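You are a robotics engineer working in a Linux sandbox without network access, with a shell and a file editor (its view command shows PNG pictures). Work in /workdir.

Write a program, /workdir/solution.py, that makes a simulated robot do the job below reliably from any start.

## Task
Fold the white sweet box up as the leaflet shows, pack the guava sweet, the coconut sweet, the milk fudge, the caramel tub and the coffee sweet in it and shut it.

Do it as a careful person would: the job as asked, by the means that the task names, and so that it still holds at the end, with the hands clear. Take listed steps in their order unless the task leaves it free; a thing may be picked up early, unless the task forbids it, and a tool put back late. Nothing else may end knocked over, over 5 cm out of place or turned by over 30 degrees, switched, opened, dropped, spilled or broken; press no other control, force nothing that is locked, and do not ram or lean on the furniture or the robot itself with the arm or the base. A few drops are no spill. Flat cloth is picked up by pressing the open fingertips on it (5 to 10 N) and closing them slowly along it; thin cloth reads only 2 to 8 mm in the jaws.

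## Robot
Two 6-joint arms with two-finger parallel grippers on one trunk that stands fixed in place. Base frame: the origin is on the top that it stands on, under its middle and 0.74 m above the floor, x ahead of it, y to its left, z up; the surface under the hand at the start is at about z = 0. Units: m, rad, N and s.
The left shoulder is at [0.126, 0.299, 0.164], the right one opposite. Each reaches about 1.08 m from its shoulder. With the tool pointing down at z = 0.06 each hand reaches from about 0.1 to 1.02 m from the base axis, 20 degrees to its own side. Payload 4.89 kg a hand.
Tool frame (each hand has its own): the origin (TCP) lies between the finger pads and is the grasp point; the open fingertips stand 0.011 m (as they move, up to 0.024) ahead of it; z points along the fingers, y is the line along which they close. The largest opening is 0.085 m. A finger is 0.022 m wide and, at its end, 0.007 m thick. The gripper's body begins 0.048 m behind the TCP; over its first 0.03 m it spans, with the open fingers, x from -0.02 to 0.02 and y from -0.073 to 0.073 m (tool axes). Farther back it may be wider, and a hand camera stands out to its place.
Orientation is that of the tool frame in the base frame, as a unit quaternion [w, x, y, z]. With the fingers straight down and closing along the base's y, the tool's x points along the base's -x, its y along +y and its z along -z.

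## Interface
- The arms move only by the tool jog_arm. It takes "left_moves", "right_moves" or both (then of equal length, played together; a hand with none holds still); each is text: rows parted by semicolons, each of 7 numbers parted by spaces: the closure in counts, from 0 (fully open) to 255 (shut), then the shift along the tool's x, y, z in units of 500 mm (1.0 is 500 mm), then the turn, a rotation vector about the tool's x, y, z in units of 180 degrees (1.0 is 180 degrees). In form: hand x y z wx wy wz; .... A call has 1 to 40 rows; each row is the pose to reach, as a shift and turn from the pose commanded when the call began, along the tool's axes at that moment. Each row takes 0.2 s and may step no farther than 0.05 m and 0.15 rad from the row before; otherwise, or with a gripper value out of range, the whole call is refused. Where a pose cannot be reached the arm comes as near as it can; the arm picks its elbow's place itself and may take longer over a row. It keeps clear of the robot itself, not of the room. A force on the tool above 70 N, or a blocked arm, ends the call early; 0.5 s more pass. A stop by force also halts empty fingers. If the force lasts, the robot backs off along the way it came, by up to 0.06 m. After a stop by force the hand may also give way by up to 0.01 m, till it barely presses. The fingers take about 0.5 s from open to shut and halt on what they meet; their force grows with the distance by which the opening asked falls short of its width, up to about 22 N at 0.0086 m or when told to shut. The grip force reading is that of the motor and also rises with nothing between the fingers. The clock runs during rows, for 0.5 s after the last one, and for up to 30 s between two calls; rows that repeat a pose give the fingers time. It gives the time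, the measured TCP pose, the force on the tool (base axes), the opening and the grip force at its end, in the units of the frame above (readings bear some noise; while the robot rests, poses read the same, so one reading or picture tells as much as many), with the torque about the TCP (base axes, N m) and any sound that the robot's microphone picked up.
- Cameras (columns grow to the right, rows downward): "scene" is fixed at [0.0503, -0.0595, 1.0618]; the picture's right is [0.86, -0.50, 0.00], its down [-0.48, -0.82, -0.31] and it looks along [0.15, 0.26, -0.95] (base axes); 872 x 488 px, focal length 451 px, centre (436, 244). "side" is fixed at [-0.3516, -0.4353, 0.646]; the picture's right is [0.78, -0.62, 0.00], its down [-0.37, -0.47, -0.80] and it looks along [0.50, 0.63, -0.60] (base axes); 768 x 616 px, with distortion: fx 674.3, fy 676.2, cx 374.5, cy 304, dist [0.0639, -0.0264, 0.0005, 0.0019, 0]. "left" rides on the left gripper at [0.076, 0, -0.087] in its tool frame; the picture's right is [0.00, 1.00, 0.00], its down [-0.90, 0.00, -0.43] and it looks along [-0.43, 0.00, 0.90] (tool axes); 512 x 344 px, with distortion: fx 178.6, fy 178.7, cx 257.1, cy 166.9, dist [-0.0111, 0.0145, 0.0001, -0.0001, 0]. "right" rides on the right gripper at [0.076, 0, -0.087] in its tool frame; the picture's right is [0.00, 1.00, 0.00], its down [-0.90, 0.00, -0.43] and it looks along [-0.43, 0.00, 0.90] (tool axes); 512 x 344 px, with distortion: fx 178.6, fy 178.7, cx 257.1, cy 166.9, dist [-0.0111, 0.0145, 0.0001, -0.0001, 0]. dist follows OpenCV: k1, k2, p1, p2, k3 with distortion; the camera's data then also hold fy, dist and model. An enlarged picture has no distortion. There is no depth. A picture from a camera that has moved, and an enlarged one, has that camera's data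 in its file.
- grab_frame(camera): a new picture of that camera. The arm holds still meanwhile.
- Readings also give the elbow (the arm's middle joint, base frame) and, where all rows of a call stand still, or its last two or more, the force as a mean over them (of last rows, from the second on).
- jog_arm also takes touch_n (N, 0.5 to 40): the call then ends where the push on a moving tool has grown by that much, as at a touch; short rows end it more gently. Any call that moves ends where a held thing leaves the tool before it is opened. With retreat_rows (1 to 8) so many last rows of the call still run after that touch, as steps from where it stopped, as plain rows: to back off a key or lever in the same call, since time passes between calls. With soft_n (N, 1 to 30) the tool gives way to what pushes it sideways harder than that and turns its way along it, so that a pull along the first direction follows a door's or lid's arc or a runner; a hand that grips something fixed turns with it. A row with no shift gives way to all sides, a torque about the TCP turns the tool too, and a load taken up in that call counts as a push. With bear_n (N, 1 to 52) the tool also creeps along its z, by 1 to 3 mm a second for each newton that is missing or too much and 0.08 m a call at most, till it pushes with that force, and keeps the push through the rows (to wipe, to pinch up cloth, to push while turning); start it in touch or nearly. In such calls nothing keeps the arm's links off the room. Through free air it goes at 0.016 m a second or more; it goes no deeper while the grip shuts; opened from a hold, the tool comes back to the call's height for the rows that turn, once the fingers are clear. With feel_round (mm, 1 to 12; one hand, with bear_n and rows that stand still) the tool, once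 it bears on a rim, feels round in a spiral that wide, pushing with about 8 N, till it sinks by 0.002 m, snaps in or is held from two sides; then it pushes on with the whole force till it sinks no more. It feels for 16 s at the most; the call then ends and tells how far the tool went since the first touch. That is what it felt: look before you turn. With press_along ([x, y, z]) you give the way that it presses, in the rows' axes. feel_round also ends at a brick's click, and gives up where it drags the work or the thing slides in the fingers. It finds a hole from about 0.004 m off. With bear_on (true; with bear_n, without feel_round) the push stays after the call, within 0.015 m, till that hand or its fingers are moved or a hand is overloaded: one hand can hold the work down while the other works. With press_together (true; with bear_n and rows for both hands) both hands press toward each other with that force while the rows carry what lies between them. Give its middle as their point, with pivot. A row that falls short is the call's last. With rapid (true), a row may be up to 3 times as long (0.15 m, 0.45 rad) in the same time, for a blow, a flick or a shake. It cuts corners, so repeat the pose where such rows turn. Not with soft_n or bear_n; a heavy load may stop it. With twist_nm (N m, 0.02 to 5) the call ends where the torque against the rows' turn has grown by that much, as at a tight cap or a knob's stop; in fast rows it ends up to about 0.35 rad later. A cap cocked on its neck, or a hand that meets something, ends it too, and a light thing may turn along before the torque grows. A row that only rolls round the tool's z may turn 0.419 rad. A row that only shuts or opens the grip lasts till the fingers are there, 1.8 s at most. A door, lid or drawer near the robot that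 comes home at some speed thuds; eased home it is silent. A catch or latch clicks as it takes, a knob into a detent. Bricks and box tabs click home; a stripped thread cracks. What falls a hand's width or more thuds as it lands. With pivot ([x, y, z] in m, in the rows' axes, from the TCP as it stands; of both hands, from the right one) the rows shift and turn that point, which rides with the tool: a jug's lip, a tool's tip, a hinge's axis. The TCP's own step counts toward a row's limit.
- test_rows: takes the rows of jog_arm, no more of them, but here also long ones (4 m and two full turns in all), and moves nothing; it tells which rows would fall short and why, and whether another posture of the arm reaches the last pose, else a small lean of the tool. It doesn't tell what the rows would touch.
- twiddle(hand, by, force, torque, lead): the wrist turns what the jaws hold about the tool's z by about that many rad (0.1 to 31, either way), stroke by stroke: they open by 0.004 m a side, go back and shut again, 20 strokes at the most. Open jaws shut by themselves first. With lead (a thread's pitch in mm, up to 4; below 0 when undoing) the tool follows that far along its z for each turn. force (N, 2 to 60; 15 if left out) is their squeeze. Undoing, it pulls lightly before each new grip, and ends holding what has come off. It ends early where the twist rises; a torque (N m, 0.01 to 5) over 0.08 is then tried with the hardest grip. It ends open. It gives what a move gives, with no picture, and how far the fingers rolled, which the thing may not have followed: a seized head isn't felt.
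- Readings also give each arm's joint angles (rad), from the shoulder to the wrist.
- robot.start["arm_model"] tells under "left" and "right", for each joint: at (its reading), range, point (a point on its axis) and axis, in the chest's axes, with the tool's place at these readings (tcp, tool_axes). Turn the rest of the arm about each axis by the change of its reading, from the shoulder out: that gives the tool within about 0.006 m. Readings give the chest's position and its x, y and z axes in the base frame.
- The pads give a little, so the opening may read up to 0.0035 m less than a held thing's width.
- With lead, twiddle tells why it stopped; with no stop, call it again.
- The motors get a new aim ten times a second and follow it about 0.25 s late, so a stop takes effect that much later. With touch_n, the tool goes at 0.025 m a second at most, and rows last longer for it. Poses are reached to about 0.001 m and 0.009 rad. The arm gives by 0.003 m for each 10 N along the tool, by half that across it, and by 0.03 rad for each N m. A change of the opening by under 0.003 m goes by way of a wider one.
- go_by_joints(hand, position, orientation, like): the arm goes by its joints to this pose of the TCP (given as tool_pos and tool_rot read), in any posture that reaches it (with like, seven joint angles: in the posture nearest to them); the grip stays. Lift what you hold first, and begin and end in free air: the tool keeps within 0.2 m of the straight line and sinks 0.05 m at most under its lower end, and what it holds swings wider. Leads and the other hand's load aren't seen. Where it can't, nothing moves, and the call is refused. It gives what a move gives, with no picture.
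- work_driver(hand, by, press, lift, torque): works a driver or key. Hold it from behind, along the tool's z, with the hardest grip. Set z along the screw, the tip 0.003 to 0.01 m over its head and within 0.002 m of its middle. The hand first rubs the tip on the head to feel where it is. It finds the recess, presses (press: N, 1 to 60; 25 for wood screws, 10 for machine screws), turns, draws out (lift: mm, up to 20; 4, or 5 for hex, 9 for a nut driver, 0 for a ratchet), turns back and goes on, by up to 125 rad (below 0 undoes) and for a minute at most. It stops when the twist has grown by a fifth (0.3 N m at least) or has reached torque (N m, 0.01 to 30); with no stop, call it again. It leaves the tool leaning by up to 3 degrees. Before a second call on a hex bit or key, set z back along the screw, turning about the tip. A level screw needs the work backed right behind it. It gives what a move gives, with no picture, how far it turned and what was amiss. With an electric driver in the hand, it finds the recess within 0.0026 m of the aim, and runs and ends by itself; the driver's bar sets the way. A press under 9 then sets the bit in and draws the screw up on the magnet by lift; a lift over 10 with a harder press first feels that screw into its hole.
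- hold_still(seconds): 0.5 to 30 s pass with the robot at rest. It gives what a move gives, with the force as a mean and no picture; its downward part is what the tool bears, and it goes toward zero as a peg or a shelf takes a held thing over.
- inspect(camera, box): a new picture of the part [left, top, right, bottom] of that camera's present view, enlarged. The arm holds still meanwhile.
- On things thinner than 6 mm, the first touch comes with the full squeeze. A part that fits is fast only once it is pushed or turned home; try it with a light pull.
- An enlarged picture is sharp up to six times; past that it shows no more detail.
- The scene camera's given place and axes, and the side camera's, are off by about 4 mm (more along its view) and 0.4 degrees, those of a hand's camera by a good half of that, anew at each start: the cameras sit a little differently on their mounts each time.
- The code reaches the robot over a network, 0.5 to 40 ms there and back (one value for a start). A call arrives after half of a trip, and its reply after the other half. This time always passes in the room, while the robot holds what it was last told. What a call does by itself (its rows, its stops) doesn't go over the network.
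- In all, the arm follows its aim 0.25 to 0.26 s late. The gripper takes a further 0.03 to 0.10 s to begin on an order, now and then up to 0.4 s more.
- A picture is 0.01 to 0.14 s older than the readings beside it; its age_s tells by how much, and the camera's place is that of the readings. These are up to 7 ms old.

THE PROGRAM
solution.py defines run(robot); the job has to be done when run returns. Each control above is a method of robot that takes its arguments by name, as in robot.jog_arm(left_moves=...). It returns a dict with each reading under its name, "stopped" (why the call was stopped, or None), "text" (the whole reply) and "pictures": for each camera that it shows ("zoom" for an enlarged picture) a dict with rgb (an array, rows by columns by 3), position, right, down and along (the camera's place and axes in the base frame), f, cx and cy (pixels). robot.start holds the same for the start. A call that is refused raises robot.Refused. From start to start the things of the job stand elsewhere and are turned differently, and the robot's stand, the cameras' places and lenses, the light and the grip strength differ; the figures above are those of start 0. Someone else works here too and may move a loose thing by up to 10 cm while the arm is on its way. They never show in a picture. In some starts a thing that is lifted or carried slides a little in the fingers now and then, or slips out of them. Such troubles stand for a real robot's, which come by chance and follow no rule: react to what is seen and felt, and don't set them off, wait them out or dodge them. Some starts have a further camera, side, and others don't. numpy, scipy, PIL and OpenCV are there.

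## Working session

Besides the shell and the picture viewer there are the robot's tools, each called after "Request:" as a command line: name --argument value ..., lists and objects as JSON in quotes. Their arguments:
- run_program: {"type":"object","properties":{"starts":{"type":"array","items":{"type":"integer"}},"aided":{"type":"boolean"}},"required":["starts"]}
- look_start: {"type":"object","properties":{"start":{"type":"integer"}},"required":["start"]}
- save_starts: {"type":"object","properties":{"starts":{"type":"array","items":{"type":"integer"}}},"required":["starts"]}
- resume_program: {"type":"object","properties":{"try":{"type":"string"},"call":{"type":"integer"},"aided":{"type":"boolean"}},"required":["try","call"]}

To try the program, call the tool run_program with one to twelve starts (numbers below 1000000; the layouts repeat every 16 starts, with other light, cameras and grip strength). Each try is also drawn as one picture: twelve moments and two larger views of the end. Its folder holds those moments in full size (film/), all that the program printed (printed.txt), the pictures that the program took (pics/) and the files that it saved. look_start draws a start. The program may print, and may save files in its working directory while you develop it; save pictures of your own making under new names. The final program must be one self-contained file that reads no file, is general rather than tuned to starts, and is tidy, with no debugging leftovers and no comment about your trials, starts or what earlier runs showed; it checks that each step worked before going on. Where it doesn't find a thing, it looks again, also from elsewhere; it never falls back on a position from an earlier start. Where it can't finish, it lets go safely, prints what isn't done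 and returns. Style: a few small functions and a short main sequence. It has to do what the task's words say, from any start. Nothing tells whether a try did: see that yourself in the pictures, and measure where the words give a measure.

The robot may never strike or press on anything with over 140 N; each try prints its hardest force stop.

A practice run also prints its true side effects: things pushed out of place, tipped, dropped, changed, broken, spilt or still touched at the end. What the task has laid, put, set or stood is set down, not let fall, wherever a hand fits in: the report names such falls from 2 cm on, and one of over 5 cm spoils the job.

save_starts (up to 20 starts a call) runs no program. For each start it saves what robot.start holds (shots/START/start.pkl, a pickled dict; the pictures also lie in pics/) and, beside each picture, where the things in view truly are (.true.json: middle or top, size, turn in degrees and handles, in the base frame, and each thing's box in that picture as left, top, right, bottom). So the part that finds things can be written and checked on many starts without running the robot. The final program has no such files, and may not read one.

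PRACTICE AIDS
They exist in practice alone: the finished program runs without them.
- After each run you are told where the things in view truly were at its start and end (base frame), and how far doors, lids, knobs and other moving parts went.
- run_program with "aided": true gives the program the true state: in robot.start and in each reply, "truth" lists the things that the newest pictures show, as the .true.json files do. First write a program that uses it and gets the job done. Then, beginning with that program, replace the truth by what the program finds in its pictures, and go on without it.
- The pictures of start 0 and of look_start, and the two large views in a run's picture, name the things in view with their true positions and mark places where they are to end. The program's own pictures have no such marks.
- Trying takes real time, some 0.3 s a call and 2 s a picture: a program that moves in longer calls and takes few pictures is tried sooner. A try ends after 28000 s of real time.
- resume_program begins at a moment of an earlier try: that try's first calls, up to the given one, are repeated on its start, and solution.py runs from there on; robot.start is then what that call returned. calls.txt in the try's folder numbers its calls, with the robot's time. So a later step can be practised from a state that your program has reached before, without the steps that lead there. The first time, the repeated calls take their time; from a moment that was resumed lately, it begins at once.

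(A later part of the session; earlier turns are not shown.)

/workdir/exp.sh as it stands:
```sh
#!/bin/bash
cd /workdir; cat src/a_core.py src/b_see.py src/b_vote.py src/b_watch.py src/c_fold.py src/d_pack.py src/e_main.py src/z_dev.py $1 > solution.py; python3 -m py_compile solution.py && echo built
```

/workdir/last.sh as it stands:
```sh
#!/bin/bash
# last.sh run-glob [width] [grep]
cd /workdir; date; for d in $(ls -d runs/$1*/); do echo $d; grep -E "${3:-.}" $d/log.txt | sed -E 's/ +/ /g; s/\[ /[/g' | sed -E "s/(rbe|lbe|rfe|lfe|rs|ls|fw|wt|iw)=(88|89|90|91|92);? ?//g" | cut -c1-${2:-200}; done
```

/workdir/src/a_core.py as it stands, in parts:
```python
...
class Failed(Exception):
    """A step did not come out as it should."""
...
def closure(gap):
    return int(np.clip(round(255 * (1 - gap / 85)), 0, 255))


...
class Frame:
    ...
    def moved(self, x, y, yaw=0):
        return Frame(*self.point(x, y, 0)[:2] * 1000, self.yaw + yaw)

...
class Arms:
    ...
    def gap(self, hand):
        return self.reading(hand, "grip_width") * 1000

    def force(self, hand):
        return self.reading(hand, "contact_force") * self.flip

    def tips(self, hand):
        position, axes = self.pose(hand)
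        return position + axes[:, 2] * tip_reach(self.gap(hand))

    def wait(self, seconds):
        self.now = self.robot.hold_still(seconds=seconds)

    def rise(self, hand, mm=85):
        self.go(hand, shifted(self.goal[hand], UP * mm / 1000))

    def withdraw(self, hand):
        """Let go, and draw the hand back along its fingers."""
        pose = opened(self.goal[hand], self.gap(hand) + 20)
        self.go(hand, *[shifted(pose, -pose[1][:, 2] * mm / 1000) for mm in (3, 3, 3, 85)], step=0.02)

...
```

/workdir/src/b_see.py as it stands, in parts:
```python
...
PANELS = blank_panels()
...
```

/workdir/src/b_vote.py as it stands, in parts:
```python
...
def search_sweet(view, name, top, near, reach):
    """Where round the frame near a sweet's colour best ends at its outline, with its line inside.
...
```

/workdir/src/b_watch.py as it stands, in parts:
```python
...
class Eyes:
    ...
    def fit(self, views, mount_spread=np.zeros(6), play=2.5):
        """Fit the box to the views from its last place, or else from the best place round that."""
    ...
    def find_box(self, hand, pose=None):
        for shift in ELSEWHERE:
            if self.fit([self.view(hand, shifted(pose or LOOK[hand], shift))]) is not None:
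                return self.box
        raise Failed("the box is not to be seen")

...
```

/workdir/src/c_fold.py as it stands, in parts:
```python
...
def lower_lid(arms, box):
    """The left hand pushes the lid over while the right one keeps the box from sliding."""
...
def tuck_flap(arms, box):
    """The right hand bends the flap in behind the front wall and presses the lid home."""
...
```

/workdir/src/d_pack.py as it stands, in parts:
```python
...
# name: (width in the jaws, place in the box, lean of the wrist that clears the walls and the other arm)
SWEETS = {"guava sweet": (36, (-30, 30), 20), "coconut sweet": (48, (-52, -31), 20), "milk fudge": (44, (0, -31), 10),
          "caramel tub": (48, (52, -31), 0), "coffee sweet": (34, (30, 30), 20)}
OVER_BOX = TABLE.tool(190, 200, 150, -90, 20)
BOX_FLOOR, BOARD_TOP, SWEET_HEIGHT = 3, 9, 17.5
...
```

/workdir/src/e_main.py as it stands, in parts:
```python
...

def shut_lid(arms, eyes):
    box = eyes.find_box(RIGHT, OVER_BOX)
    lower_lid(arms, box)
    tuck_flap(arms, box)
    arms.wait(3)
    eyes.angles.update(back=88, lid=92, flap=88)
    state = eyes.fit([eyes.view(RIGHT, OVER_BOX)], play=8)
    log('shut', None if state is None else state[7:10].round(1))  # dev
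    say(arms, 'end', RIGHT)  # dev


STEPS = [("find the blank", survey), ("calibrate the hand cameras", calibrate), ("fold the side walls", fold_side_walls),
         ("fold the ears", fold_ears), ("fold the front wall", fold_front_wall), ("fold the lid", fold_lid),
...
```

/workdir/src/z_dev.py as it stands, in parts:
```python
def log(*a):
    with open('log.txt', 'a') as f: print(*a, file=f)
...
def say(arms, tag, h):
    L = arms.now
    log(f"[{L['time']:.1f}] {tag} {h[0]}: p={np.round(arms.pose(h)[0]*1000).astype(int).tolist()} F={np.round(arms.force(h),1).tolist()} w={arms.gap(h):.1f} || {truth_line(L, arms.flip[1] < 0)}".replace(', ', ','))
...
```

```bash
cd /workdir && python3 - <<'EOF'
import re
p='src/e_main.py'; s=open(p).read()
old=s[s.index("def shut_lid(arms, eyes):"):s.index("STEPS = [")]
new='''def is_shut(eyes):
    """The lid lies level and hides the sweets."""
    eyes.angles.update(back=88, lid=92, flap=88)
    view = eyes.view(RIGHT, OVER_BOX)
    state = eyes.fit([view], play=8)
    if state is None:
        return False
    angles = dict(zip(PANELS, state[3:]))
    scores = [search_sweet(view, name, BOX_FLOOR + SWEET_HEIGHT, eyes.box.moved(*place), (6, 6))[1] for name, (_, place, _) in SWEETS.items()]
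    log('shut', state[7:10].round(1), np.round(scores, 2))  # dev
    return angles["back"] + angles["lid"] > 176 and max(scores) < 0.65


def shut_lid(arms, eyes):
    for _ in range(3):
        box = eyes.find_box(RIGHT, OVER_BOX)
        lower_lid(arms, box)
        tuck_flap(arms, box)
        arms.wait(3)
        say(arms, 'end', RIGHT)  # dev
        if is_shut(eyes):
            return
        eyes.angles.update(back=50, lid=52, flap=65)
    raise Failed("the lid does not stay shut")


'''
s=s.replace(old,new); open(p,'w').write(s)
p='src/a_core.py'; s=open(p).read()
s=s.replace('''        """Let go, and draw the hand back along its fingers."""
''','''        """Lower a load till it rests, let go, and draw the hand back along its fingers."""
        while self.goal[hand][2] == closure(0) and self.gap(hand) > 30 and self.force(hand)[2] < 2 and self.tips(hand)[2] > 0.008:
            self.rise(hand, -4)
''')
open(p,'w').write(s)
p='src/d_pack.py'; s=open(p).read()
s=s.replace('(36, (-30, 30), 20)','(36, (-30, 27), 20)').replace('(34, (30, 30), 20)','(34, (30, 27), 20)')
open(p,'w').write(s)
EOF
./exp.sh; ./last.sh 056_start3 200 "spot|down|see pack|STEP|shut"
```

```text
built
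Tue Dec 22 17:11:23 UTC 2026
runs/056_start3/
[0.0] STEP 0
[7.0] STEP 1
[31.7] STEP 2
[124.9] STEP 3
[226.8] STEP 4
[273.8] STEP 5
[403.7] STEP 6
[407.0] see pack_sweets [28,208,-92] d0.3 q1.00 n207 err [0.8,-0.6,-0.3]
[416.8] see pack_sweets/carry [78,195,-90] d1.3 q0.98 n138 err [0.2,-1.3,-0.0]
[420.3] see pack_sweets/pack [78,196,-90] d0.2 q1.00 n223 err [0.1,0.4,0.2]
[422.1] spot guav far [331,303,-85] s0.87 err [-0.1,0.0] z0.018 t0
[424.6] spot guav 100 [331,304,-87] s1.69 err [-0.1,0.7] z0.018 t0
[425.9] spot guav 38 [332,303,-88] s1.56 err [0.6,0.0] z0.018 t0
[433.8] spot guav held [107,227,-92] s1.39 err [-0.7,-0.9] z0.08 t0
[440.3] down 6.5 r: p=[107,218,32] F=[-0.1,0.1,0.7] w=36.0 || BOX [79,196,2] -90 t0; bw=35; 
[443.0] spot guav laid [110,228,-90] s1.70 err [-1.0,0.8] z0.012 t0
[444.5] see pack_sweets/pack [82,196,-90] d0.2 q1.00 n251 err [-0.8,0.2,-0.0]
[446.4] spot coco far [328,216,-90] s0.88 err [-0.8,3.0] z0.018 t0
[448.3] spot coco 100 [329,214,-90] s1.50 err [-0.4,0.7] z0.018 t0
[449.5] spot coco 38 [329,214,-90] s1.80 err [-0.4,0.7] z0.018 t0
[458.0] spot coco held [52,247,-90] s1.44 err [0.2,-0.1] z0.08 t0
[464.5] down 6.5 r: p=[51,242,30] F=[0.3,-0.2,0.1] w=47.7 || BOX [83,196,2] -90 t0; bw=34; 
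[467.1] spot coco laid [51,249,-90] s1.45 err [-0.4,-0.1] z0.012 t0
[468.9] see pack_sweets/pack [82,196,-90] d0.2 q1.00 n231 err [-0.7,-0.0,-0.0]
[470.9] spot milk far [324,118,-97] s0.94 err [-2.8,-4.7] z0.018 t0
[472.5] spot milk 100 [326,123,-97] s1.14 err [-0.8,0.0] z0.018 t0
[473.7] spot milk 38 [326,123,-97] s1.49 err [-0.8,0.0] z0.018 t0
[482.4] spot milk held [49,193,-90] s1.65 err [-0.4,-0.7] z0.081 t0
[489.0] down 6.5 r: p=[51,194,30] F=[0.8,0.3,-0.4] w=43.9 || BOX [83,196,2] -90 t0; bw=34; 
[491.4] spot milk laid [51,198,-90] s1.12 err [-0.4,-0.0] z0.012 t0
[492.9] see pack_sweets/pack [82,196,-90] d0.2 q1.00 n223 err [-0.9,0.4,-0.1]
[494.8] spot cara far [324,34,-90] s1.35 err [0.2,1.0] z0.018 t0
[496.3] spot cara 100 [324,33,-90] s1.70 err [-0.1,0.0] z0.018 t0
[497.5] spot cara 38 [324,33,-90] s1.71 err [-0.1,0.0] z0.018 t0
[505.7] spot cara held [51,143,-90] s1.67 err [-0.6,0.1] z0.079 t0
[512.2] down 6.5 r: p=[51,147,28] F=[-0.4,-0.2,2.7] w=47.3 || BOX [83,196,2] -90 t0; bw=34; 
[514.6] spot cara laid [50,146,-90] s1.65 err [-0.6,0.1] z0.012 t0
[516.4] see pack_sweets/pack [82,196,-90] d0.2 q1.00 n249 err [-0.8,-0.1,-0.1]
[518.3] spot coff far [322,-55,-88] s1.10 err [-0.4,2.0] z0.018 t0
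[520.4] spot coff 100 [322,-56,-88] s1.59 err [-0.4,1.3] z0.018 t0
[521.7] spot coff 38 [322,-56,-88] s1.70 err [-0.4,0.7] z0.018 t0
[530.5] spot coff held [109,166,-92] s1.28 err [-0.5,-0.1] z0.078 t0
[537.0] down 6.5 r: p=[112,158,33] F=[-0.4,1.4,2.7] w=34.0 || BOX [83,196,2] -90 t0; bw=34; 
[539.6] spot coff laid [115,166,-90] s1.55 err [-1.2,0.9] z0.012 t0
[539.6] STEP 7
[541.2] see shut_lid [86,195,-89] d0.2 q1.00 n229 err [-0.7,0.9,-0.2]
[591.8] see shut_lid [88,194,-89] d0.2 q1.00 n308 err [-0.3,-0.6,0.3]
shut [85.3 94.2 88. ]
```

Request:
run_program --starts '[16,17,18,20,21,22,23,28]' --aided true

```text
start 16: the program ran to its end; ended at 597 s after 348 calls; force stops 1, the hardest at 72 N; side effects: none; picture: runs/057_start16/film.png
truly, at the start (base frame, m): white sweet box middle [0.09, 0.171, 0.002], turned 170.0 degrees; guava sweet middle [0.292, -0.143, 0.018], turned 91.0 degrees; white sweet box inside top [0.09, 0.169, 0.003], turned 170.0 degrees; coconut sweet middle [0.297, -0.053, 0.018], turned 87.0 degrees; milk fudge middle [0.301, 0.037, 0.018], turned 81.0 degrees; caramel tub middle [0.306, 0.127, 0.018], turned 87.0 degrees; coffee sweet middle [0.311, 0.217, 0.018], turned 90.0 degrees; sweet box leaflet middle [0.523, 0.116, 0.133], turned -101.0 degrees; yellow face cloth middle [0.356, 0.613, 0.02], its own corners [[0.258, 0.627, 0.003], [0.335, 0.555, 0.003], [0.529, 0.632, 0.003], [0.325, 0.723, 0.005]], 34% lying open; sweets board middle [0.301, 0.037, 0.005], turned 87.0 degrees; white sweet box left back ear middle [0.186, 0.045, 0.002], turned to 0.0 degrees (shut 90.0, open 0.0)
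truly, at the end (base frame, m): white sweet box middle [0.096, 0.195, 0.002], turned 91.0 degrees; guava sweet middle [0.126, 0.224, 0.012], turned 87.0 degrees; white sweet box inside top [0.094, 0.195, 0.003], turned 91.0 degrees; coconut sweet middle [0.062, 0.246, 0.012], turned 88.0 degrees; milk fudge middle [0.062, 0.192, 0.012], turned 92.0 degrees; caramel tub middle [0.063, 0.142, 0.012], turned 88.0 degrees; coffee sweet middle [0.122, 0.165, 0.012], turned 91.0 degrees; white sweet box back wall middle [0.01, 0.194, 0.026], turned to 86.1 degrees (shut 90.0, open 0.0); white sweet box lid flap middle [0.167, 0.196, 0.07], turned to 88.9 degrees (shut 90.0, open 0.0); white sweet box lid middle [0.085, 0.195, 0.07], turned to 79.8 degrees (shut 90.0, open 0.0); white sweet box left back ear middle [0.016, 0.13, 0.026], turned to 89.4 degrees (shut 90.0, open 0.0); white sweet box right back ear middle [0.014, 0.258, 0.026], turned to 89.4 degrees (shut 90.0, open 0.0); white sweet box wall top middle [0.177, 0.197, 0.05], turned to 95.0 degrees (shut 90.0, open 0.0); white sweet box right lid wing middle [0.092, 0.279, 0.053], turned to 101.5 degrees (shut 90.0, open 0.0); white sweet box left lid wing middle [0.094, 0.112, 0.052], turned to 100.4 degrees (shut 90.0, open 0.0); white sweet box inner wall middle [0.173, 0.197, 0.026], turned to 84.3 degrees (shut 90.0, open 0.0)
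truly, parts that move: white sweet box left back ear turns from 90 (shut) to 0 (open) degrees: 0 at the start, -78.9 to 172 on the way, 89.4 at the end; white sweet box left lid wing turns from 90 (shut) to 0 (open) degrees: 0 at the start, 0 to 170.4 on the way, 100.4 at the end; white sweet box lid flap turns from 90 (shut) to 0 (open) degrees: 0 at the start, -40.1 to 97.9 on the way, 88.9 at the end; white sweet box lid turns from 90 (shut) to 0 (open) degrees: 0 at the start, -1.4 to 80 on the way, 79.8 at the end; white sweet box left front ear turns from 90 (shut) to 0 (open) degrees: -0 at the start, -78.9 to 172 on the way, 89.6 at the end; white sweet box left side turns from 90 (shut) to 0 (open) degrees: 0 at the start, 0 to 161.4 on the way, 90.3 at the end; white sweet box front wall turns from 90 (shut) to 0 (open) degrees: -0 at the start, -0.1 to 90.6 on the way, 89.4 at the end; white sweet box wall top turns from 90 (shut) to 0 (open) degrees: -0 at the start, -0 to 97.7 on the way, 95 at the end
Stopped: stopped in row 2 (right hand): the force on the tool passed its limit at 72 N (the readings are from after the stop); the commanded pose is now the measured one. Not done: shut the box.

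start 17: the program ran to its end; ended at 591 s after 343 calls; force stops 0; side effects: none; picture: runs/057_start17/film.png
truly, at the start (base frame, m): white sweet box middle [0.097, 0.189, 0.002], turned 177.0 degrees; guava sweet middle [0.315, 0.298, 0.018], turned -89.0 degrees; white sweet box inside top [0.097, 0.188, 0.003], turned 177.0 degrees; coconut sweet middle [0.311, 0.208, 0.018], turned -93.0 degrees; milk fudge middle [0.307, 0.118, 0.018], turned -99.0 degrees; caramel tub middle [0.302, 0.028, 0.018], turned -93.0 degrees; coffee sweet middle [0.298, -0.062, 0.018], turned -90.0 degrees; sweet box leaflet middle [0.509, 0.083, 0.133], turned -88.0 degrees; yellow face cloth middle [0.356, 0.613, 0.02], its own corners [[0.258, 0.627, 0.003], [0.335, 0.555, 0.003], [0.529, 0.632, 0.003], [0.325, 0.723, 0.005]], 34% lying open; sweets board middle [0.307, 0.118, 0.005], turned -93.0 degrees; white sweet box left back ear middle [0.208, 0.076, 0.002], turned to 0.0 degrees (shut 90.0, open 0.0); white sweet box left lid wing middle [0.193, -0.031, 0.002], turned to 0.0 degrees (shut 90.0, open 0.0); white sweet box left side middle [0.213, 0.184, 0.002], turned to 0.0 degrees (shut 90.0, open 0.0)
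truly, at the end (base frame, m): white sweet box middle [0.088, 0.192, 0.002], turned 90.0 degrees; guava sweet middle [0.119, 0.221, 0.012], turned -93.0 degrees; white sweet box inside top [0.087, 0.192, 0.003], turned 90.0 degrees; coconut sweet middle [0.057, 0.243, 0.012], turned -94.0 degrees; milk fudge middle [0.056, 0.193, 0.012], turned -90.0 degrees; caramel tub middle [0.055, 0.144, 0.012], turned -92.0 degrees; coffee sweet middle [0.116, 0.161, 0.012], turned -90.0 degrees; white sweet box wall top middle [0.169, 0.192, 0.051], turned to 86.1 degrees (shut 90.0, open 0.0); white sweet box lid flap middle [0.161, 0.192, 0.031], turned to 87.1 degrees (shut 90.0, open 0.0); white sweet box front wall middle [0.173, 0.192, 0.026], turned to 89.4 degrees (shut 90.0, open 0.0); white sweet box inner wall middle [0.165, 0.192, 0.027], turned to 93.0 degrees (shut 90.0, open 0.0); white sweet box back wall middle [0.003, 0.192, 0.026], turned to 87.5 degrees (shut 90.0, open 0.0); white sweet box right front ear middle [0.169, 0.254, 0.026], turned to 89.6 degrees (shut 90.0, open 0.0); white sweet box left front ear middle [0.169, 0.13, 0.026], turned to 89.6 degrees (shut 90.0, open 0.0); white sweet box lid middle [0.081, 0.192, 0.051], turned to 92.5 degrees (shut 90.0, open 0.0); white sweet box left back ear middle [0.007, 0.128, 0.026], turned to 89.4 degrees (shut 90.0, open 0.0)
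truly, parts that move: white sweet box left back ear turns from 90 (shut) to 0 (open) degrees: 0 at the start, -78.8 to 172 on the way, 89.4 at the end; white sweet box left lid wing turns from 90 (shut) to 0 (open) degrees: 0 at the start, 0 to 172 on the way, 101.6 at the end; white sweet box left side turns from 90 (shut) to 0 (open) degrees: 0 at the start, 0 to 161 on the way, 90.1 at the end; white sweet box lid flap turns from 90 (shut) to 0 (open) degrees: 0 at the start, -37.9 to 99.2 on the way, 87.1 at the end; white sweet box lid turns from 90 (shut) to 0 (open) degrees: 0 at the start, -1.4 to 92.5 on the way, 92.5 at the end; white sweet box left front ear turns from 90 (shut) to 0 (open) degrees: -0 at the start, -78.9 to 172 on the way, 89.6 at the end; white sweet box front wall turns from 90 (shut) to 0 (open) degrees: -0 at the start, -0 to 90.6 on the way, 89.4 at the end; white sweet box back wall turns from 90 (shut) to 0 (open) degrees: -0 at the start, -0.2 to 90.6 on the way, 87.5 at the end
The box is folded, packed and shut.

start 18: the program ran to its end; ended at 586 s after 344 calls; force stops 0; side effects: none; picture: runs/057_start18/film.png
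truly, at the start (base frame, m): white sweet box middle [0.011, 0.196, 0.002], turned 162.0 degrees; guava sweet middle [0.248, 0.346, 0.018], turned -84.0 degrees; white sweet box inside top [0.011, 0.194, 0.003], turned 162.0 degrees; coconut sweet middle [0.251, 0.256, 0.018], turned -88.0 degrees; milk fudge middle [0.254, 0.166, 0.018], turned -94.0 degrees; caramel tub middle [0.257, 0.076, 0.018], turned -88.0 degrees; coffee sweet middle [0.259, -0.014, 0.018], turned -85.0 degrees; sweet box leaflet middle [0.437, 0.12, 0.133], turned -93.0 degrees; yellow face cloth middle [0.306, 0.663, 0.02], its own corners [[0.208, 0.677, 0.003], [0.285, 0.605, 0.003], [0.479, 0.682, 0.003], [0.275, 0.773, 0.005]], 34% lying open; sweets board middle [0.254, 0.166, 0.005], turned -88.0 degrees; white sweet box left side middle [0.122, 0.159, 0.002], turned to 0.0 degrees (shut 90.0, open 0.0); white sweet box left back ear middle [0.088, 0.057, 0.002], turned to 0.0 degrees (shut 90.0, open 0.0); white sweet box left front ear middle [0.156, 0.264, 0.002], turned to -0.0 degrees (shut 90.0, open 0.0); white sweet box left lid wing middle [0.045, -0.042, 0.002], turned to 0.0 degrees (shut 90.0, open 0.0)
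truly, at the end (base frame, m): white sweet box middle [0.087, 0.195, 0.002], turned 90.0 degrees; guava sweet middle [0.116, 0.223, 0.012], turned -93.0 degrees; white sweet box inside top [0.086, 0.195, 0.003], turned 90.0 degrees; coconut sweet middle [0.055, 0.247, 0.012], turned -88.0 degrees; milk fudge middle [0.055, 0.196, 0.012], turned -89.0 degrees; caramel tub middle [0.054, 0.143, 0.012], turned -88.0 degrees; coffee sweet middle [0.113, 0.166, 0.012], turned -90.0 degrees; white sweet box wall top middle [0.168, 0.195, 0.051], turned to 87.5 degrees (shut 90.0, open 0.0); white sweet box lid flap middle [0.16, 0.195, 0.03], turned to 87.0 degrees (shut 90.0, open 0.0); white sweet box front wall middle [0.172, 0.195, 0.026], turned to 89.4 degrees (shut 90.0, open 0.0); white sweet box inner wall middle [0.164, 0.195, 0.027], turned to 91.7 degrees (shut 90.0, open 0.0); white sweet box back wall middle [0.002, 0.194, 0.026], turned to 87.5 degrees (shut 90.0, open 0.0); white sweet box right front ear middle [0.168, 0.257, 0.026], turned to 89.6 degrees (shut 90.0, open 0.0); white sweet box left front ear middle [0.168, 0.133, 0.026], turned to 89.6 degrees (shut 90.0, open 0.0); white sweet box lid middle [0.08, 0.195, 0.05], turned to 92.6 degrees (shut 90.0, open 0.0); white sweet box right back ear middle [0.006, 0.258, 0.026], turned to 89.4 degrees (shut 90.0, open 0.0)
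truly, parts that move: white sweet box left side turns from 90 (shut) to 0 (open) degrees: 0 at the start, 0 to 160.7 on the way, 90.2 at the end; white sweet box left back ear turns from 90 (shut) to 0 (open) degrees: 0 at the start, -78 to 172 on the way, 89.4 at the end; white sweet box left front ear turns from 90 (shut) to 0 (open) degrees: -0 at the start, -78 to 172 on the way, 89.6 at the end; white sweet box left lid wing turns from 90 (shut) to 0 (open) degrees: 0 at the start, 0 to 171.7 on the way, 101.4 at the end; white sweet box front wall turns from 90 (shut) to 0 (open) degrees: -0 at the start, -0.1 to 90.6 on the way, 89.4 at the end; white sweet box wall top turns from 90 (shut) to 0 (open) degrees: -0 at the start, -0 to 97.7 on the way, 87.5 at the end; white sweet box inner wall turns from 90 (shut) to 0 (open) degrees: -0 at the start, -0 to 108.1 on the way, 91.7 at the end; white sweet box back wall turns from 90 (shut) to 0 (open) degrees: -0 at the start, -0 to 90.6 on the way, 87.5 at the end
The box is folded, packed and shut.

start 20: the program ran to its end; ended at 566 s after 335 calls; force stops 0; side effects: none; picture: runs/057_start20/film.png
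truly, at the start (base frame, m): white sweet box middle [0.02, 0.185, 0.002], turned 177.0 degrees; guava sweet middle [0.273, 0.346, 0.018], turned -89.0 degrees; white sweet box inside top [0.02, 0.183, 0.003], turned 177.0 degrees; coconut sweet middle [0.269, 0.257, 0.018], turned -93.0 degrees; milk fudge middle [0.265, 0.167, 0.018], turned -99.0 degrees; caramel tub middle [0.261, 0.077, 0.018], turned -93.0 degrees; coffee sweet middle [0.257, -0.013, 0.018], turned -90.0 degrees; sweet box leaflet middle [0.472, 0.198, 0.133], turned -91.0 degrees; yellow face cloth middle [0.306, 0.663, 0.02], its own corners [[0.208, 0.677, 0.003], [0.285, 0.605, 0.003], [0.479, 0.682, 0.003], [0.275, 0.773, 0.005]], 34% lying open; sweets board middle [0.265, 0.167, 0.005], turned -93.0 degrees; red sock middle [0.295, -0.303, 0.008], its own corners (two of the hem, then the upper outer ends) [[0.153, -0.271, 0.012], [0.289, -0.369, 0.008], [0.446, -0.291, 0.011], [0.418, -0.242, 0.016]], the middle of its top edge [0.266, -0.299, 0.006], 100% lying open; red sock middle [0.294, -0.299, 0.002], its own corners (two of the hem, then the upper outer ends) [[0.152, -0.267, 0.004], [0.289, -0.366, 0.002], [0.447, -0.288, 0.003], [0.417, -0.236, 0.006]], the middle of its top edge [0.266, -0.295, 0.001], 100% lying open; white sweet box left back ear middle [0.131, 0.071, 0.002], turned to 0.0 degrees (shut 90.0, open 0.0); white sweet box left lid wing middle [0.116, -0.035, 0.002], turned to 0.0 degrees (shut 90.0, open 0.0)
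truly, at the end (base frame, m): white sweet box middle [0.081, 0.194, 0.002], turned 90.0 degrees; guava sweet middle [0.108, 0.225, 0.012], turned -91.0 degrees; white sweet box inside top [0.079, 0.194, 0.003], turned 90.0 degrees; coconut sweet middle [0.048, 0.245, 0.012], turned -92.0 degrees; milk fudge middle [0.049, 0.194, 0.012], turned -89.0 degrees; caramel tub middle [0.043, 0.143, 0.012], turned -92.0 degrees; coffee sweet middle [0.106, 0.163, 0.012], turned -90.0 degrees; white sweet box wall top middle [0.162, 0.195, 0.051], turned to 87.2 degrees (shut 90.0, open 0.0); white sweet box lid flap middle [0.154, 0.195, 0.031], turned to 87.3 degrees (shut 90.0, open 0.0); white sweet box front wall middle [0.165, 0.195, 0.026], turned to 89.4 degrees (shut 90.0, open 0.0); white sweet box inner wall middle [0.158, 0.195, 0.027], turned to 91.9 degrees (shut 90.0, open 0.0); white sweet box back wall middle [-0.004, 0.194, 0.026], turned to 87.4 degrees (shut 90.0, open 0.0); white sweet box right front ear middle [0.161, 0.257, 0.026], turned to 89.6 degrees (shut 90.0, open 0.0); white sweet box left front ear middle [0.162, 0.133, 0.026], turned to 89.6 degrees (shut 90.0, open 0.0); white sweet box lid middle [0.074, 0.194, 0.051], turned to 92.3 degrees (shut 90.0, open 0.0); white sweet box right back ear middle [-0.001, 0.258, 0.026], turned to 89.4 degrees (shut 90.0, open 0.0)
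truly, parts that move: white sweet box left back ear turns from 90 (shut) to 0 (open) degrees: 0 at the start, -78.8 to 172 on the way, 89.4 at the end; white sweet box left lid wing turns from 90 (shut) to 0 (open) degrees: 0 at the start, 0 to 172 on the way, 101.8 at the end; white sweet box lid flap turns from 90 (shut) to 0 (open) degrees: 0 at the start, -37.9 to 99.1 on the way, 87.3 at the end; white sweet box lid turns from 90 (shut) to 0 (open) degrees: 0 at the start, -1.1 to 92.3 on the way, 92.3 at the end; white sweet box left side turns from 90 (shut) to 0 (open) degrees: 0 at the start, 0 to 161.2 on the way, 90.1 at the end; white sweet box left front ear turns from 90 (shut) to 0 (open) degrees: -0 at the start, -78.9 to 172 on the way, 89.6 at the end; white sweet box front wall turns from 90 (shut) to 0 (open) degrees: -0 at the start, -0 to 90.6 on the way, 89.4 at the end; white sweet box wall top turns from 90 (shut) to 0 (open) degrees: -0 at the start, -0 to 97.5 on the way, 87.2 at the end
The box is folded, packed and shut.

start 21: the program ran to its end; ended at 591 s after 346 calls; force stops 0; side effects: none; picture: runs/057_start21/film.png
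truly, at the start (base frame, m): white sweet box middle [0.061, 0.247, 0.002], turned 170.0 degrees; guava sweet middle [0.28, 0.344, 0.018], turned -88.0 degrees; white sweet box inside top [0.061, 0.246, 0.003], turned 170.0 degrees; coconut sweet middle [0.277, 0.254, 0.018], turned -92.0 degrees; milk fudge middle [0.275, 0.164, 0.018], turned -98.0 degrees; caramel tub middle [0.272, 0.074, 0.018], turned -92.0 degrees; coffee sweet middle [0.27, -0.016, 0.018], turned -89.0 degrees; sweet box leaflet middle [0.452, 0.111, 0.133], turned -91.0 degrees; sweets board middle [0.275, 0.164, 0.005], turned -92.0 degrees; yellow face cloth middle [0.306, 0.663, 0.02], its own corners [[0.208, 0.677, 0.003], [0.285, 0.605, 0.003], [0.479, 0.682, 0.003], [0.275, 0.773, 0.005]], 34% lying open; white sweet box left back ear middle [0.157, 0.121, 0.002], turned to 0.0 degrees (shut 90.0, open 0.0); white sweet box left lid wing middle [0.129, 0.017, 0.002], turned to 0.0 degrees (shut 90.0, open 0.0); white sweet box left side middle [0.176, 0.228, 0.002], turned to 0.0 degrees (shut 90.0, open 0.0); red sock middle [0.295, -0.303, 0.008], its own corners (two of the hem, then the upper outer ends) [[0.153, -0.271, 0.012], [0.289, -0.369, 0.008], [0.446, -0.291, 0.011], [0.418, -0.242, 0.016]], the middle of its top edge [0.266, -0.299, 0.006], 100% lying open; red sock middle [0.294, -0.299, 0.002], its own corners (two of the hem, then the upper outer ends) [[0.152, -0.267, 0.004], [0.289, -0.366, 0.002], [0.447, -0.288, 0.003], [0.417, -0.236, 0.006]], the middle of its top edge [0.266, -0.295, 0.001], 100% lying open; white sweet box lid middle [0.025, 0.038, 0.002], turned to 0.0 degrees (shut 90.0, open 0.0)
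truly, at the end (base frame, m): white sweet box middle [0.091, 0.193, 0.002], turned 91.0 degrees; guava sweet middle [0.122, 0.222, 0.012], turned -92.0 degrees; white sweet box inside top [0.089, 0.193, 0.003], turned 91.0 degrees; coconut sweet middle [0.059, 0.244, 0.012], turned -90.0 degrees; milk fudge middle [0.061, 0.192, 0.012], turned -89.0 degrees; caramel tub middle [0.056, 0.139, 0.012], turned -88.0 degrees; coffee sweet middle [0.119, 0.163, 0.012], turned -89.0 degrees; white sweet box wall top middle [0.172, 0.194, 0.051], turned to 87.4 degrees (shut 90.0, open 0.0); white sweet box lid flap middle [0.164, 0.194, 0.029], turned to 86.6 degrees (shut 90.0, open 0.0); white sweet box front wall middle [0.175, 0.194, 0.026], turned to 89.4 degrees (shut 90.0, open 0.0); white sweet box inner wall middle [0.168, 0.194, 0.027], turned to 91.8 degrees (shut 90.0, open 0.0); white sweet box back wall middle [0.006, 0.191, 0.026], turned to 87.5 degrees (shut 90.0, open 0.0); white sweet box left front ear middle [0.173, 0.132, 0.026], turned to 89.6 degrees (shut 90.0, open 0.0); white sweet box lid middle [0.084, 0.192, 0.05], turned to 93.1 degrees (shut 90.0, open 0.0); white sweet box right back ear middle [0.009, 0.255, 0.026], turned to 89.4 degrees (shut 90.0, open 0.0); white sweet box left back ear middle [0.012, 0.127, 0.026], turned to 89.4 degrees (shut 90.0, open 0.0)
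truly, parts that move: white sweet box left back ear turns from 90 (shut) to 0 (open) degrees: 0 at the start, -78.9 to 172 on the way, 89.4 at the end; white sweet box left lid wing turns from 90 (shut) to 0 (open) degrees: 0 at the start, 0 to 172 on the way, 101.5 at the end; white sweet box left side turns from 90 (shut) to 0 (open) degrees: 0 at the start, 0 to 161.3 on the way, 90.1 at the end; white sweet box lid turns from 90 (shut) to 0 (open) degrees: 0 at the start, -0.8 to 93.1 on the way, 93.1 at the end; white sweet box lid flap turns from 90 (shut) to 0 (open) degrees: 0 at the start, -37.5 to 99.2 on the way, 86.6 at the end; white sweet box left front ear turns from 90 (shut) to 0 (open) degrees: -0 at the start, -78.9 to 172 on the way, 89.6 at the end; white sweet box back wall turns from 90 (shut) to 0 (open) degrees: -0 at the start, -0.1 to 90.7 on the way, 87.5 at the end; white sweet box front wall turns from 90 (shut) to 0 (open) degrees: -0 at the start, -0 to 90.6 on the way, 89.4 at the end
The box is folded, packed and shut.

start 22: the program ran to its end; ended at 587 s after 341 calls; force stops 0; side effects: none; picture: runs/057_start22/film.png
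truly, at the start (base frame, m): white sweet box middle [0.011, 0.201, 0.002], turned 162.0 degrees; guava sweet middle [0.253, 0.349, 0.018], turned -86.0 degrees; white sweet box inside top [0.01, 0.199, 0.003], turned 162.0 degrees; coconut sweet middle [0.252, 0.259, 0.018], turned -90.0 degrees; milk fudge middle [0.252, 0.169, 0.018], turned -96.0 degrees; caramel tub middle [0.251, 0.079, 0.018], turned -90.0 degrees; coffee sweet middle [0.251, -0.011, 0.018], turned -87.0 degrees; sweet box leaflet middle [0.455, 0.163, 0.133], turned -103.0 degrees; sweets board middle [0.252, 0.169, 0.005], turned -90.0 degrees; yellow face cloth middle [0.306, 0.663, 0.02], its own corners [[0.208, 0.677, 0.003], [0.285, 0.605, 0.003], [0.479, 0.682, 0.003], [0.275, 0.773, 0.005]], 34% lying open; white sweet box left side middle [0.121, 0.166, 0.002], turned to 0.0 degrees (shut 90.0, open 0.0); white sweet box left back ear middle [0.088, 0.063, 0.002], turned to 0.0 degrees (shut 90.0, open 0.0); white sweet box left front ear middle [0.155, 0.271, 0.002], turned to -0.0 degrees (shut 90.0, open 0.0); white sweet box left lid wing middle [0.046, -0.036, 0.002], turned to 0.0 degrees (shut 90.0, open 0.0)
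truly, at the end (base frame, m): white sweet box middle [0.091, 0.195, 0.002], turned 91.0 degrees; guava sweet middle [0.121, 0.223, 0.012], turned -93.0 degrees; white sweet box inside top [0.089, 0.195, 0.003], turned 91.0 degrees; coconut sweet middle [0.058, 0.245, 0.012], turned -89.0 degrees; milk fudge middle [0.06, 0.193, 0.012], turned -89.0 degrees; caramel tub middle [0.06, 0.14, 0.012], turned -88.0 degrees; coffee sweet middle [0.118, 0.163, 0.012], turned -89.0 degrees; white sweet box wall top middle [0.172, 0.197, 0.051], turned to 88.2 degrees (shut 90.0, open 0.0); white sweet box lid flap middle [0.164, 0.196, 0.03], turned to 87.0 degrees (shut 90.0, open 0.0); white sweet box front wall middle [0.175, 0.197, 0.026], turned to 89.4 degrees (shut 90.0, open 0.0); white sweet box inner wall middle [0.168, 0.197, 0.027], turned to 91.0 degrees (shut 90.0, open 0.0); white sweet box back wall middle [0.006, 0.193, 0.026], turned to 87.5 degrees (shut 90.0, open 0.0); white sweet box right front ear middle [0.17, 0.259, 0.026], turned to 89.6 degrees (shut 90.0, open 0.0); white sweet box left front ear middle [0.173, 0.135, 0.026], turned to 89.6 degrees (shut 90.0, open 0.0); white sweet box lid middle [0.084, 0.195, 0.05], turned to 92.7 degrees (shut 90.0, open 0.0); white sweet box right back ear middle [0.008, 0.257, 0.026], turned to 89.5 degrees (shut 90.0, open 0.0)
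truly, parts that move: white sweet box left side turns from 90 (shut) to 0 (open) degrees: 0 at the start, 0 to 161.2 on the way, 90.6 at the end; white sweet box left back ear turns from 90 (shut) to 0 (open) degrees: 0 at the start, -78.9 to 172 on the way, 89.5 at the end; white sweet box left front ear turns from 90 (shut) to 0 (open) degrees: -0 at the start, -78.9 to 172 on the way, 89.6 at the end; white sweet box left lid wing turns from 90 (shut) to 0 (open) degrees: 0 at the start, 0 to 172 on the way, 101.4 at the end; white sweet box front wall turns from 90 (shut) to 0 (open) degrees: -0 at the start, -0 to 90.7 on the way, 89.4 at the end; white sweet box wall top turns from 90 (shut) to 0 (open) degrees: -0 at the start, -0 to 98.4 on the way, 88.2 at the end; white sweet box inner wall turns from 90 (shut) to 0 (open) degrees: -0 at the start, -0 to 109.1 on the way, 91 at the end; white sweet box back wall turns from 90 (shut) to 0 (open) degrees: -0 at the start, -1.3 to 90.6 on the way, 87.5 at the end
The box is folded, packed and shut.

start 23: the program ran to its end; ended at 599 s after 351 calls; force stops 0; side effects: none; picture: runs/057_start23/film.png
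truly, at the start (base frame, m): white sweet box middle [0.014, 0.187, 0.002], turned -178.0 degrees; guava sweet middle [0.262, 0.352, 0.018], turned -89.0 degrees; white sweet box inside top [0.014, 0.185, 0.003], turned -178.0 degrees; coconut sweet middle [0.258, 0.262, 0.018], turned -93.0 degrees; milk fudge middle [0.254, 0.172, 0.018], turned -99.0 degrees; caramel tub middle [0.249, 0.083, 0.018], turned -93.0 degrees; coffee sweet middle [0.245, -0.007, 0.018], turned -90.0 degrees; sweet box leaflet middle [0.471, 0.202, 0.133], turned -79.0 degrees; yellow face cloth middle [0.306, 0.663, 0.02], its own corners [[0.208, 0.677, 0.003], [0.285, 0.605, 0.003], [0.479, 0.682, 0.003], [0.275, 0.773, 0.005]], 34% lying open; sweets board middle [0.254, 0.172, 0.005], turned -93.0 degrees; white sweet box left back ear middle [0.134, 0.083, 0.002], turned to 0.0 degrees (shut 90.0, open 0.0); white sweet box left lid wing middle [0.128, -0.024, 0.002], turned to 0.0 degrees (shut 90.0, open 0.0); white sweet box left side middle [0.13, 0.191, 0.002], turned to 0.0 degrees (shut 90.0, open 0.0)
truly, at the end (base frame, m): white sweet box middle [0.087, 0.193, 0.002], turned 91.0 degrees; guava sweet middle [0.116, 0.225, 0.012], turned -93.0 degrees; white sweet box inside top [0.085, 0.193, 0.003], turned 91.0 degrees; coconut sweet middle [0.054, 0.245, 0.012], turned -92.0 degrees; caramel tub middle [0.051, 0.142, 0.012], turned -94.0 degrees; coffee sweet middle [0.113, 0.163, 0.012], turned -89.0 degrees; white sweet box wall top middle [0.168, 0.194, 0.051], turned to 85.2 degrees (shut 90.0, open 0.0); white sweet box lid flap middle [0.159, 0.194, 0.03], turned to 87.1 degrees (shut 90.0, open 0.0); white sweet box front wall middle [0.171, 0.194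, 0.026], turned to 89.4 degrees (shut 90.0, open 0.0); white sweet box inner wall middle [0.164, 0.194, 0.027], turned to 94.0 degrees (shut 90.0, open 0.0); white sweet box right front ear middle [0.167, 0.256, 0.026], turned to 89.6 degrees (shut 90.0, open 0.0); white sweet box back wall middle [0.001, 0.192, 0.026], turned to 87.5 degrees (shut 90.0, open 0.0); white sweet box left front ear middle [0.168, 0.132, 0.026], turned to 89.6 degrees (shut 90.0, open 0.0); white sweet box lid middle [0.079, 0.193, 0.051], turned to 92.5 degrees (shut 90.0, open 0.0); white sweet box right back ear middle [0.005, 0.256, 0.026], turned to 89.4 degrees (shut 90.0, open 0.0); sweets board middle [0.253, 0.172, 0.005], turned -93.0 degrees
truly, parts that move: white sweet box left back ear turns from 90 (shut) to 0 (open) degrees: 0 at the start, -78.9 to 172 on the way, 89.4 at the end; white sweet box left lid wing turns from 90 (shut) to 0 (open) degrees: 0 at the start, 0 to 171.7 on the way, 101.1 at the end; white sweet box left side turns from 90 (shut) to 0 (open) degrees: 0 at the start, 0 to 161.4 on the way, 90.3 at the end; white sweet box lid flap turns from 90 (shut) to 0 (open) degrees: 0 at the start, -37.2 to 99.7 on the way, 87.1 at the end; white sweet box lid turns from 90 (shut) to 0 (open) degrees: 0 at the start, -1.7 to 92.5 on the way, 92.5 at the end; white sweet box left front ear turns from 90 (shut) to 0 (open) degrees: -0 at the start, -78.9 to 172 on the way, 89.6 at the end; white sweet box front wall turns from 90 (shut) to 0 (open) degrees: -0 at the start, -0 to 90.6 on the way, 89.4 at the end; white sweet box back wall turns from 90 (shut) to 0 (open) degrees: -0 at the start, -1 to 90.6 on the way, 87.5 at the end
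The box is folded, packed and shut.

start 28: the program ran to its end; ended at 592 s after 349 calls; force stops 0; side effects: none; picture: runs/057_start28/film.png
truly, at the start (base frame, m): white sweet box middle [0.085, 0.176, 0.002], turned -179.0 degrees; guava sweet middle [0.299, 0.297, 0.018], turned -86.0 degrees; white sweet box inside top [0.085, 0.175, 0.003], turned -179.0 degrees; coconut sweet middle [0.299, 0.207, 0.018], turned -90.0 degrees; milk fudge middle [0.298, 0.117, 0.018], turned -96.0 degrees; caramel tub middle [0.298, 0.027, 0.018], turned -90.0 degrees; coffee sweet middle [0.298, -0.063, 0.018], turned -87.0 degrees; sweet box leaflet middle [0.513, 0.045, 0.133], turned -73.0 degrees; yellow face cloth middle [0.356, 0.613, 0.02], its own corners [[0.258, 0.627, 0.003], [0.335, 0.555, 0.003], [0.529, 0.632, 0.003], [0.325, 0.723, 0.005]], 34% lying open; sweets board middle [0.298, 0.117, 0.005], turned -90.0 degrees; white sweet box left front ear middle [0.2, 0.288, 0.002], turned to -0.0 degrees (shut 90.0, open 0.0); white sweet box left back ear middle [0.203, 0.07, 0.002], turned to 0.0 degrees (shut 90.0, open 0.0); white sweet box left lid wing middle [0.195, -0.037, 0.002], turned to 0.0 degrees (shut 90.0, open 0.0); white sweet box left side middle [0.202, 0.178, 0.002], turned to 0.0 degrees (shut 90.0, open 0.0); white sweet box inner wall middle [0.083, 0.34, 0.002], turned to 0.0 degrees (shut 90.0, open 0.0); white sweet box wall top middle [0.083, 0.313, 0.002], turned to -0.0 degrees (shut 90.0, open 0.0)
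truly, at the end (base frame, m): white sweet box middle [0.086, 0.196, 0.002], turned 90.0 degrees; guava sweet middle [0.115, 0.227, 0.012], turned -91.0 degrees; white sweet box inside top [0.085, 0.196, 0.003], turned 90.0 degrees; coconut sweet middle [0.055, 0.246, 0.012], turned -90.0 degrees; milk fudge middle [0.054, 0.196, 0.012], turned -90.0 degrees; caramel tub middle [0.053, 0.142, 0.012], turned -88.0 degrees; coffee sweet middle [0.113, 0.166, 0.012], turned -90.0 degrees; white sweet box wall top middle [0.167, 0.197, 0.051], turned to 87.8 degrees (shut 90.0, open 0.0); white sweet box lid flap middle [0.159, 0.197, 0.031], turned to 87.3 degrees (shut 90.0, open 0.0); white sweet box front wall middle [0.171, 0.197, 0.026], turned to 89.4 degrees (shut 90.0, open 0.0); white sweet box inner wall middle [0.163, 0.197, 0.027], turned to 91.3 degrees (shut 90.0, open 0.0); white sweet box back wall middle [0.001, 0.196, 0.026], turned to 87.4 degrees (shut 90.0, open 0.0); white sweet box right front ear middle [0.167, 0.259, 0.026], turned to 89.6 degrees (shut 90.0, open 0.0); white sweet box left front ear middle [0.168, 0.135, 0.026], turned to 89.6 degrees (shut 90.0, open 0.0); white sweet box lid middle [0.079, 0.196, 0.051], turned to 92.3 degrees (shut 90.0, open 0.0); white sweet box left back ear middle [0.006, 0.132, 0.026], turned to 89.4 degrees (shut 90.0, open 0.0)
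truly, parts that move: white sweet box left front ear turns from 90 (shut) to 0 (open) degrees: -0 at the start, -78.9 to 172 on the way, 89.6 at the end; white sweet box left back ear turns from 90 (shut) to 0 (open) degrees: 0 at the start, -78.9 to 172 on the way, 89.4 at the end; white sweet box left lid wing turns from 90 (shut) to 0 (open) degrees: 0 at the start, 0 to 171.4 on the way, 100.7 at the end; white sweet box left side turns from 90 (shut) to 0 (open) degrees: 0 at the start, 0 to 161.2 on the way, 90.2 at the end; white sweet box inner wall turns from 90 (shut) to 0 (open) degrees: 0 at the start, 0 to 107.2 on the way, 91.3 at the end; white sweet box wall top turns from 90 (shut) to 0 (open) degrees: -0 at the start, -0 to 97.5 on the way, 87.8 at the end; white sweet box lid flap turns from 90 (shut) to 0 (open) degrees: 0 at the start, -38.9 to 98.9 on the way, 87.3 at the end; white sweet box lid turns from 90 (shut) to 0 (open) degrees: 0 at the start, -1.6 to 92.3 on the way, 92.3 at the end
The box is folded, packed and shut.
```

```bash
cd /workdir && ./last.sh 057 170 "FAILED|RETRY|searching|shut \[|!" | grep -v "left the tool" | grep -v "heard: a click" | head -60; awk '/STEP 7/{f=1} f' runs/057_start16/log.txt | cut -c1-200
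```

```text
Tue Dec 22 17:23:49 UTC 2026
runs/057_start16/
 [262.0] ! heard: click, click
 [592.4] ! stopped in row 2 (right hand): the force on the tool passed its limit at 72 N (the readings are from after the stop); the commanded pose is now the measured on
FAILED stopped in row 2 (right hand): the force on the tool passed its limit at 72 N (the readings are from after the stop); the commanded pose is now the measured one
runs/057_start17/
 [263.5] ! heard: click, click
[590.9] see shut_lid/is_shut [88,191,-90] d0.2 q1.00 n360 err [0.4,-0.6,0.1]
shut [86.9 93. 88. ] [0.01 0.15 0.02 0.01 0.01]
runs/057_start18/
 [264.9] ! heard: click, click
[586.2] see shut_lid/is_shut [86,195,-90] d0.2 q0.99 n378 err [-0.5,-0.3,0.3]
shut [87.1 92.2 88. ] [0.01 0.1 0.02 0.01 0.01]
runs/057_start20/
 [245.6] ! heard: click, click
[566.0] see shut_lid/is_shut [79,195,-89] d0.2 q1.00 n375 err [-2.0,0.7,0.7]
shut [86.4 92.2 88. ] [0.01 0.11 0.02 0.01 0.02]
runs/057_start21/
 [266.7] ! heard: click, click
[590.9] see shut_lid/is_shut [92,192,-88] d0.2 q1.00 n353 err [1.1,-0.6,0.6]
shut [86.7 93. 88. ] [0.01 0.11 0.02 0.01 0.01]
runs/057_start22/
 [261.1] ! heard: click, click
[587.3] see shut_lid/is_shut [92,195,-88] d0.2 q1.00 n347 err [0.6,-0.0,0.5]
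shut [87. 93.3 88. ] [0.01 0.12 0.02 0.01 0.01]
runs/057_start23/
 [268.9] ! heard: click, click
[599.2] see shut_lid/is_shut [86,193,-89] d0.2 q1.00 n347 err [-1.2,0.4,-0.2]
shut [85.9 93.6 88. ] [0.01 0.11 0.01 0.01 0.01]
runs/057_start28/
 [270.1] ! heard: click, click
[591.9] see shut_lid/is_shut [86,195,-89] d0.2 q1.00 n375 err [0.3,-1.0,0.6]
shut [85.9 92.8 88. ] [0.01 0.1 0.02 0.01 0.01]
[554.1] STEP 7
[555.7] see shut_lid [86,195,-89] d0.2 q1.00 n223 err [0.6,1.0,-0.2]
[560.2] fence r: p=[195,196,44] F=[0.1,-0.4,0.7] w=0.1 || BOX [85,194,2] -89 t0; fw=89; iw=91; lf=55; lfe=90; ls=90; rfe=90; rs=90; wt=88
[567.7] s(90,37) l: p=[32,194,136] F=[-1.0,-1.4,0.9] w=0.0 || BOX [85,194,2] -89 t0; fw=89; iw=92; l=35; lf=54; lfe=90; llw=101; rfe=90; rlw=102; wt=88
[568.8] s(90,47) l: p=[38,194,122] F=[0.5,-0.5,1.3] w=0.0 || BOX [85,194,2] -89 t0; fw=89; iw=92; l=45; lf=54; lfe=90; llw=101; rfe=90; rlw=102; wt=88
[570.2] s(90,66) l: p=[43,194,96] F=[0.2,0.0,1.1] w=0.0 || BOX [85,194,2] -89 t0; bw=91; fw=89; iw=92; l=64; lf=54; lfe=90; rfe=90; rlw=102; wt=88
[575.6] on lid r: p=[137,195,123] F=[0.8,-0.7,0.5] w=57.6 || BOX [85,194,2] -89 t0; bw=90; fw=89; iw=92; l=65; lf=56; llw=101; rbe=92; rlw=102; wt=88
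[578.7] v(23,60,67) r: p=[138,195,119] F=[-0.4,0.8,1.0] w=54.9 || BOX [85,194,2] -89 t0; bw=90; fw=89; iw=92; l=66; lbe=92; lf=60; rbe=92; rlw=102; wt=88
[580.5] v(22,70,60) r: p=[143,196,117] F=[1.9,-0.7,1.1] w=48.4 || BOX [85,194,2] -89 t0; bw=89; fw=89; iw=92; l=70; lbe=92; lf=64; rbe=92; rfe=90; wt=88
[581.9] v(21,82,51) r: p=[149,196,114] F=[1.2,-0.7,-0.1] w=41.5 || BOX [84,194,2] -89 t0; bw=89; fw=89; iw=92; l=72; lbe=92; lf=71; rbe=92; rfe=90; wt=88
[583.2] v(20,93,43) r: p=[152,196,110] F=[2.0,1.7,1.2] w=36.1 || BOX [84,194,2] -89 t0; bw=88; fw=89; iw=92; l=73; lbe=92; lf=82; rbe=92; rfe=90; wt=88
[584.5] v(19,103,36) r: p=[154,196,106] F=[3.2,0.7,1.1] w=32.3 || BOX [84,194,2] -89 t0; bw=87; fw=89; iw=92; l=75; lbe=92; lf=92; rbe=92; rfe=90; wt=88
[585.7] v(16,103,36) r: p=[157,195,98] F=[2.9,-1.6,0.0] w=32.3 || BOX [85,194,2] -89 t0; bw=87; fw=89; iw=92; l=78; lbe=92; lf=92; rbe=92; rfe=90; wt=88
[586.8] v(13,103,36) r: p=[160,196,93] F=[3.0,0.5,7.4] w=33.3 || BOX [85,194,2] -89 t0; bw=87; fw=89; iw=91; l=79; lbe=92; lf=90; rbe=92; rfe=90; wt=88
[588.0] v(11.5,101,37) r: p=[161,196,91] F=[0.6,-3.5,15.3] w=35.5 || BOX [85,194,2] -89 t0; bw=87; fw=89; iw=91; l=79; lbe=92; lf=90; rbe=92; rfe=90; wt=88
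[591.4] press5 r: p=[141,197,110] F=[22.2,-9.8,50.4] w=14.2 || BOX [83,196,1] -89 t0; bw=86; fw=89; iw=84; l=80; lbe=89; lf=89; rbe=89; rfe=90; wt=95
   [592.4] ! stopped in row 2 (right hand): the force on the tool passed its limit at 72 N (the readings are from after the stop); the commanded pose is now the measured one
FAILED stopped in row 2 (right hand): the force on the tool passed its limit at 72 N (the readings are from after the stop); the commanded pose is now the measured one
[592.4] end l: p=[-28,194,47] F=[-2.1,1.0,-0.7] w=0.0 || BOX [83,195,2] -89 t0; bw=86; fw=89; iw=84; l=80; lbe=89; lf=89; rbe=89; rfe=90; wt=95
[592.4] end r: p=[142,197,113] F=[1.2,-1.4,6.5] w=0.0 || BOX [83,195,2] -89 t0; bw=86; fw=89; iw=84; l=80; lbe=89; lf=89; rbe=89; rfe=90; wt=95
```

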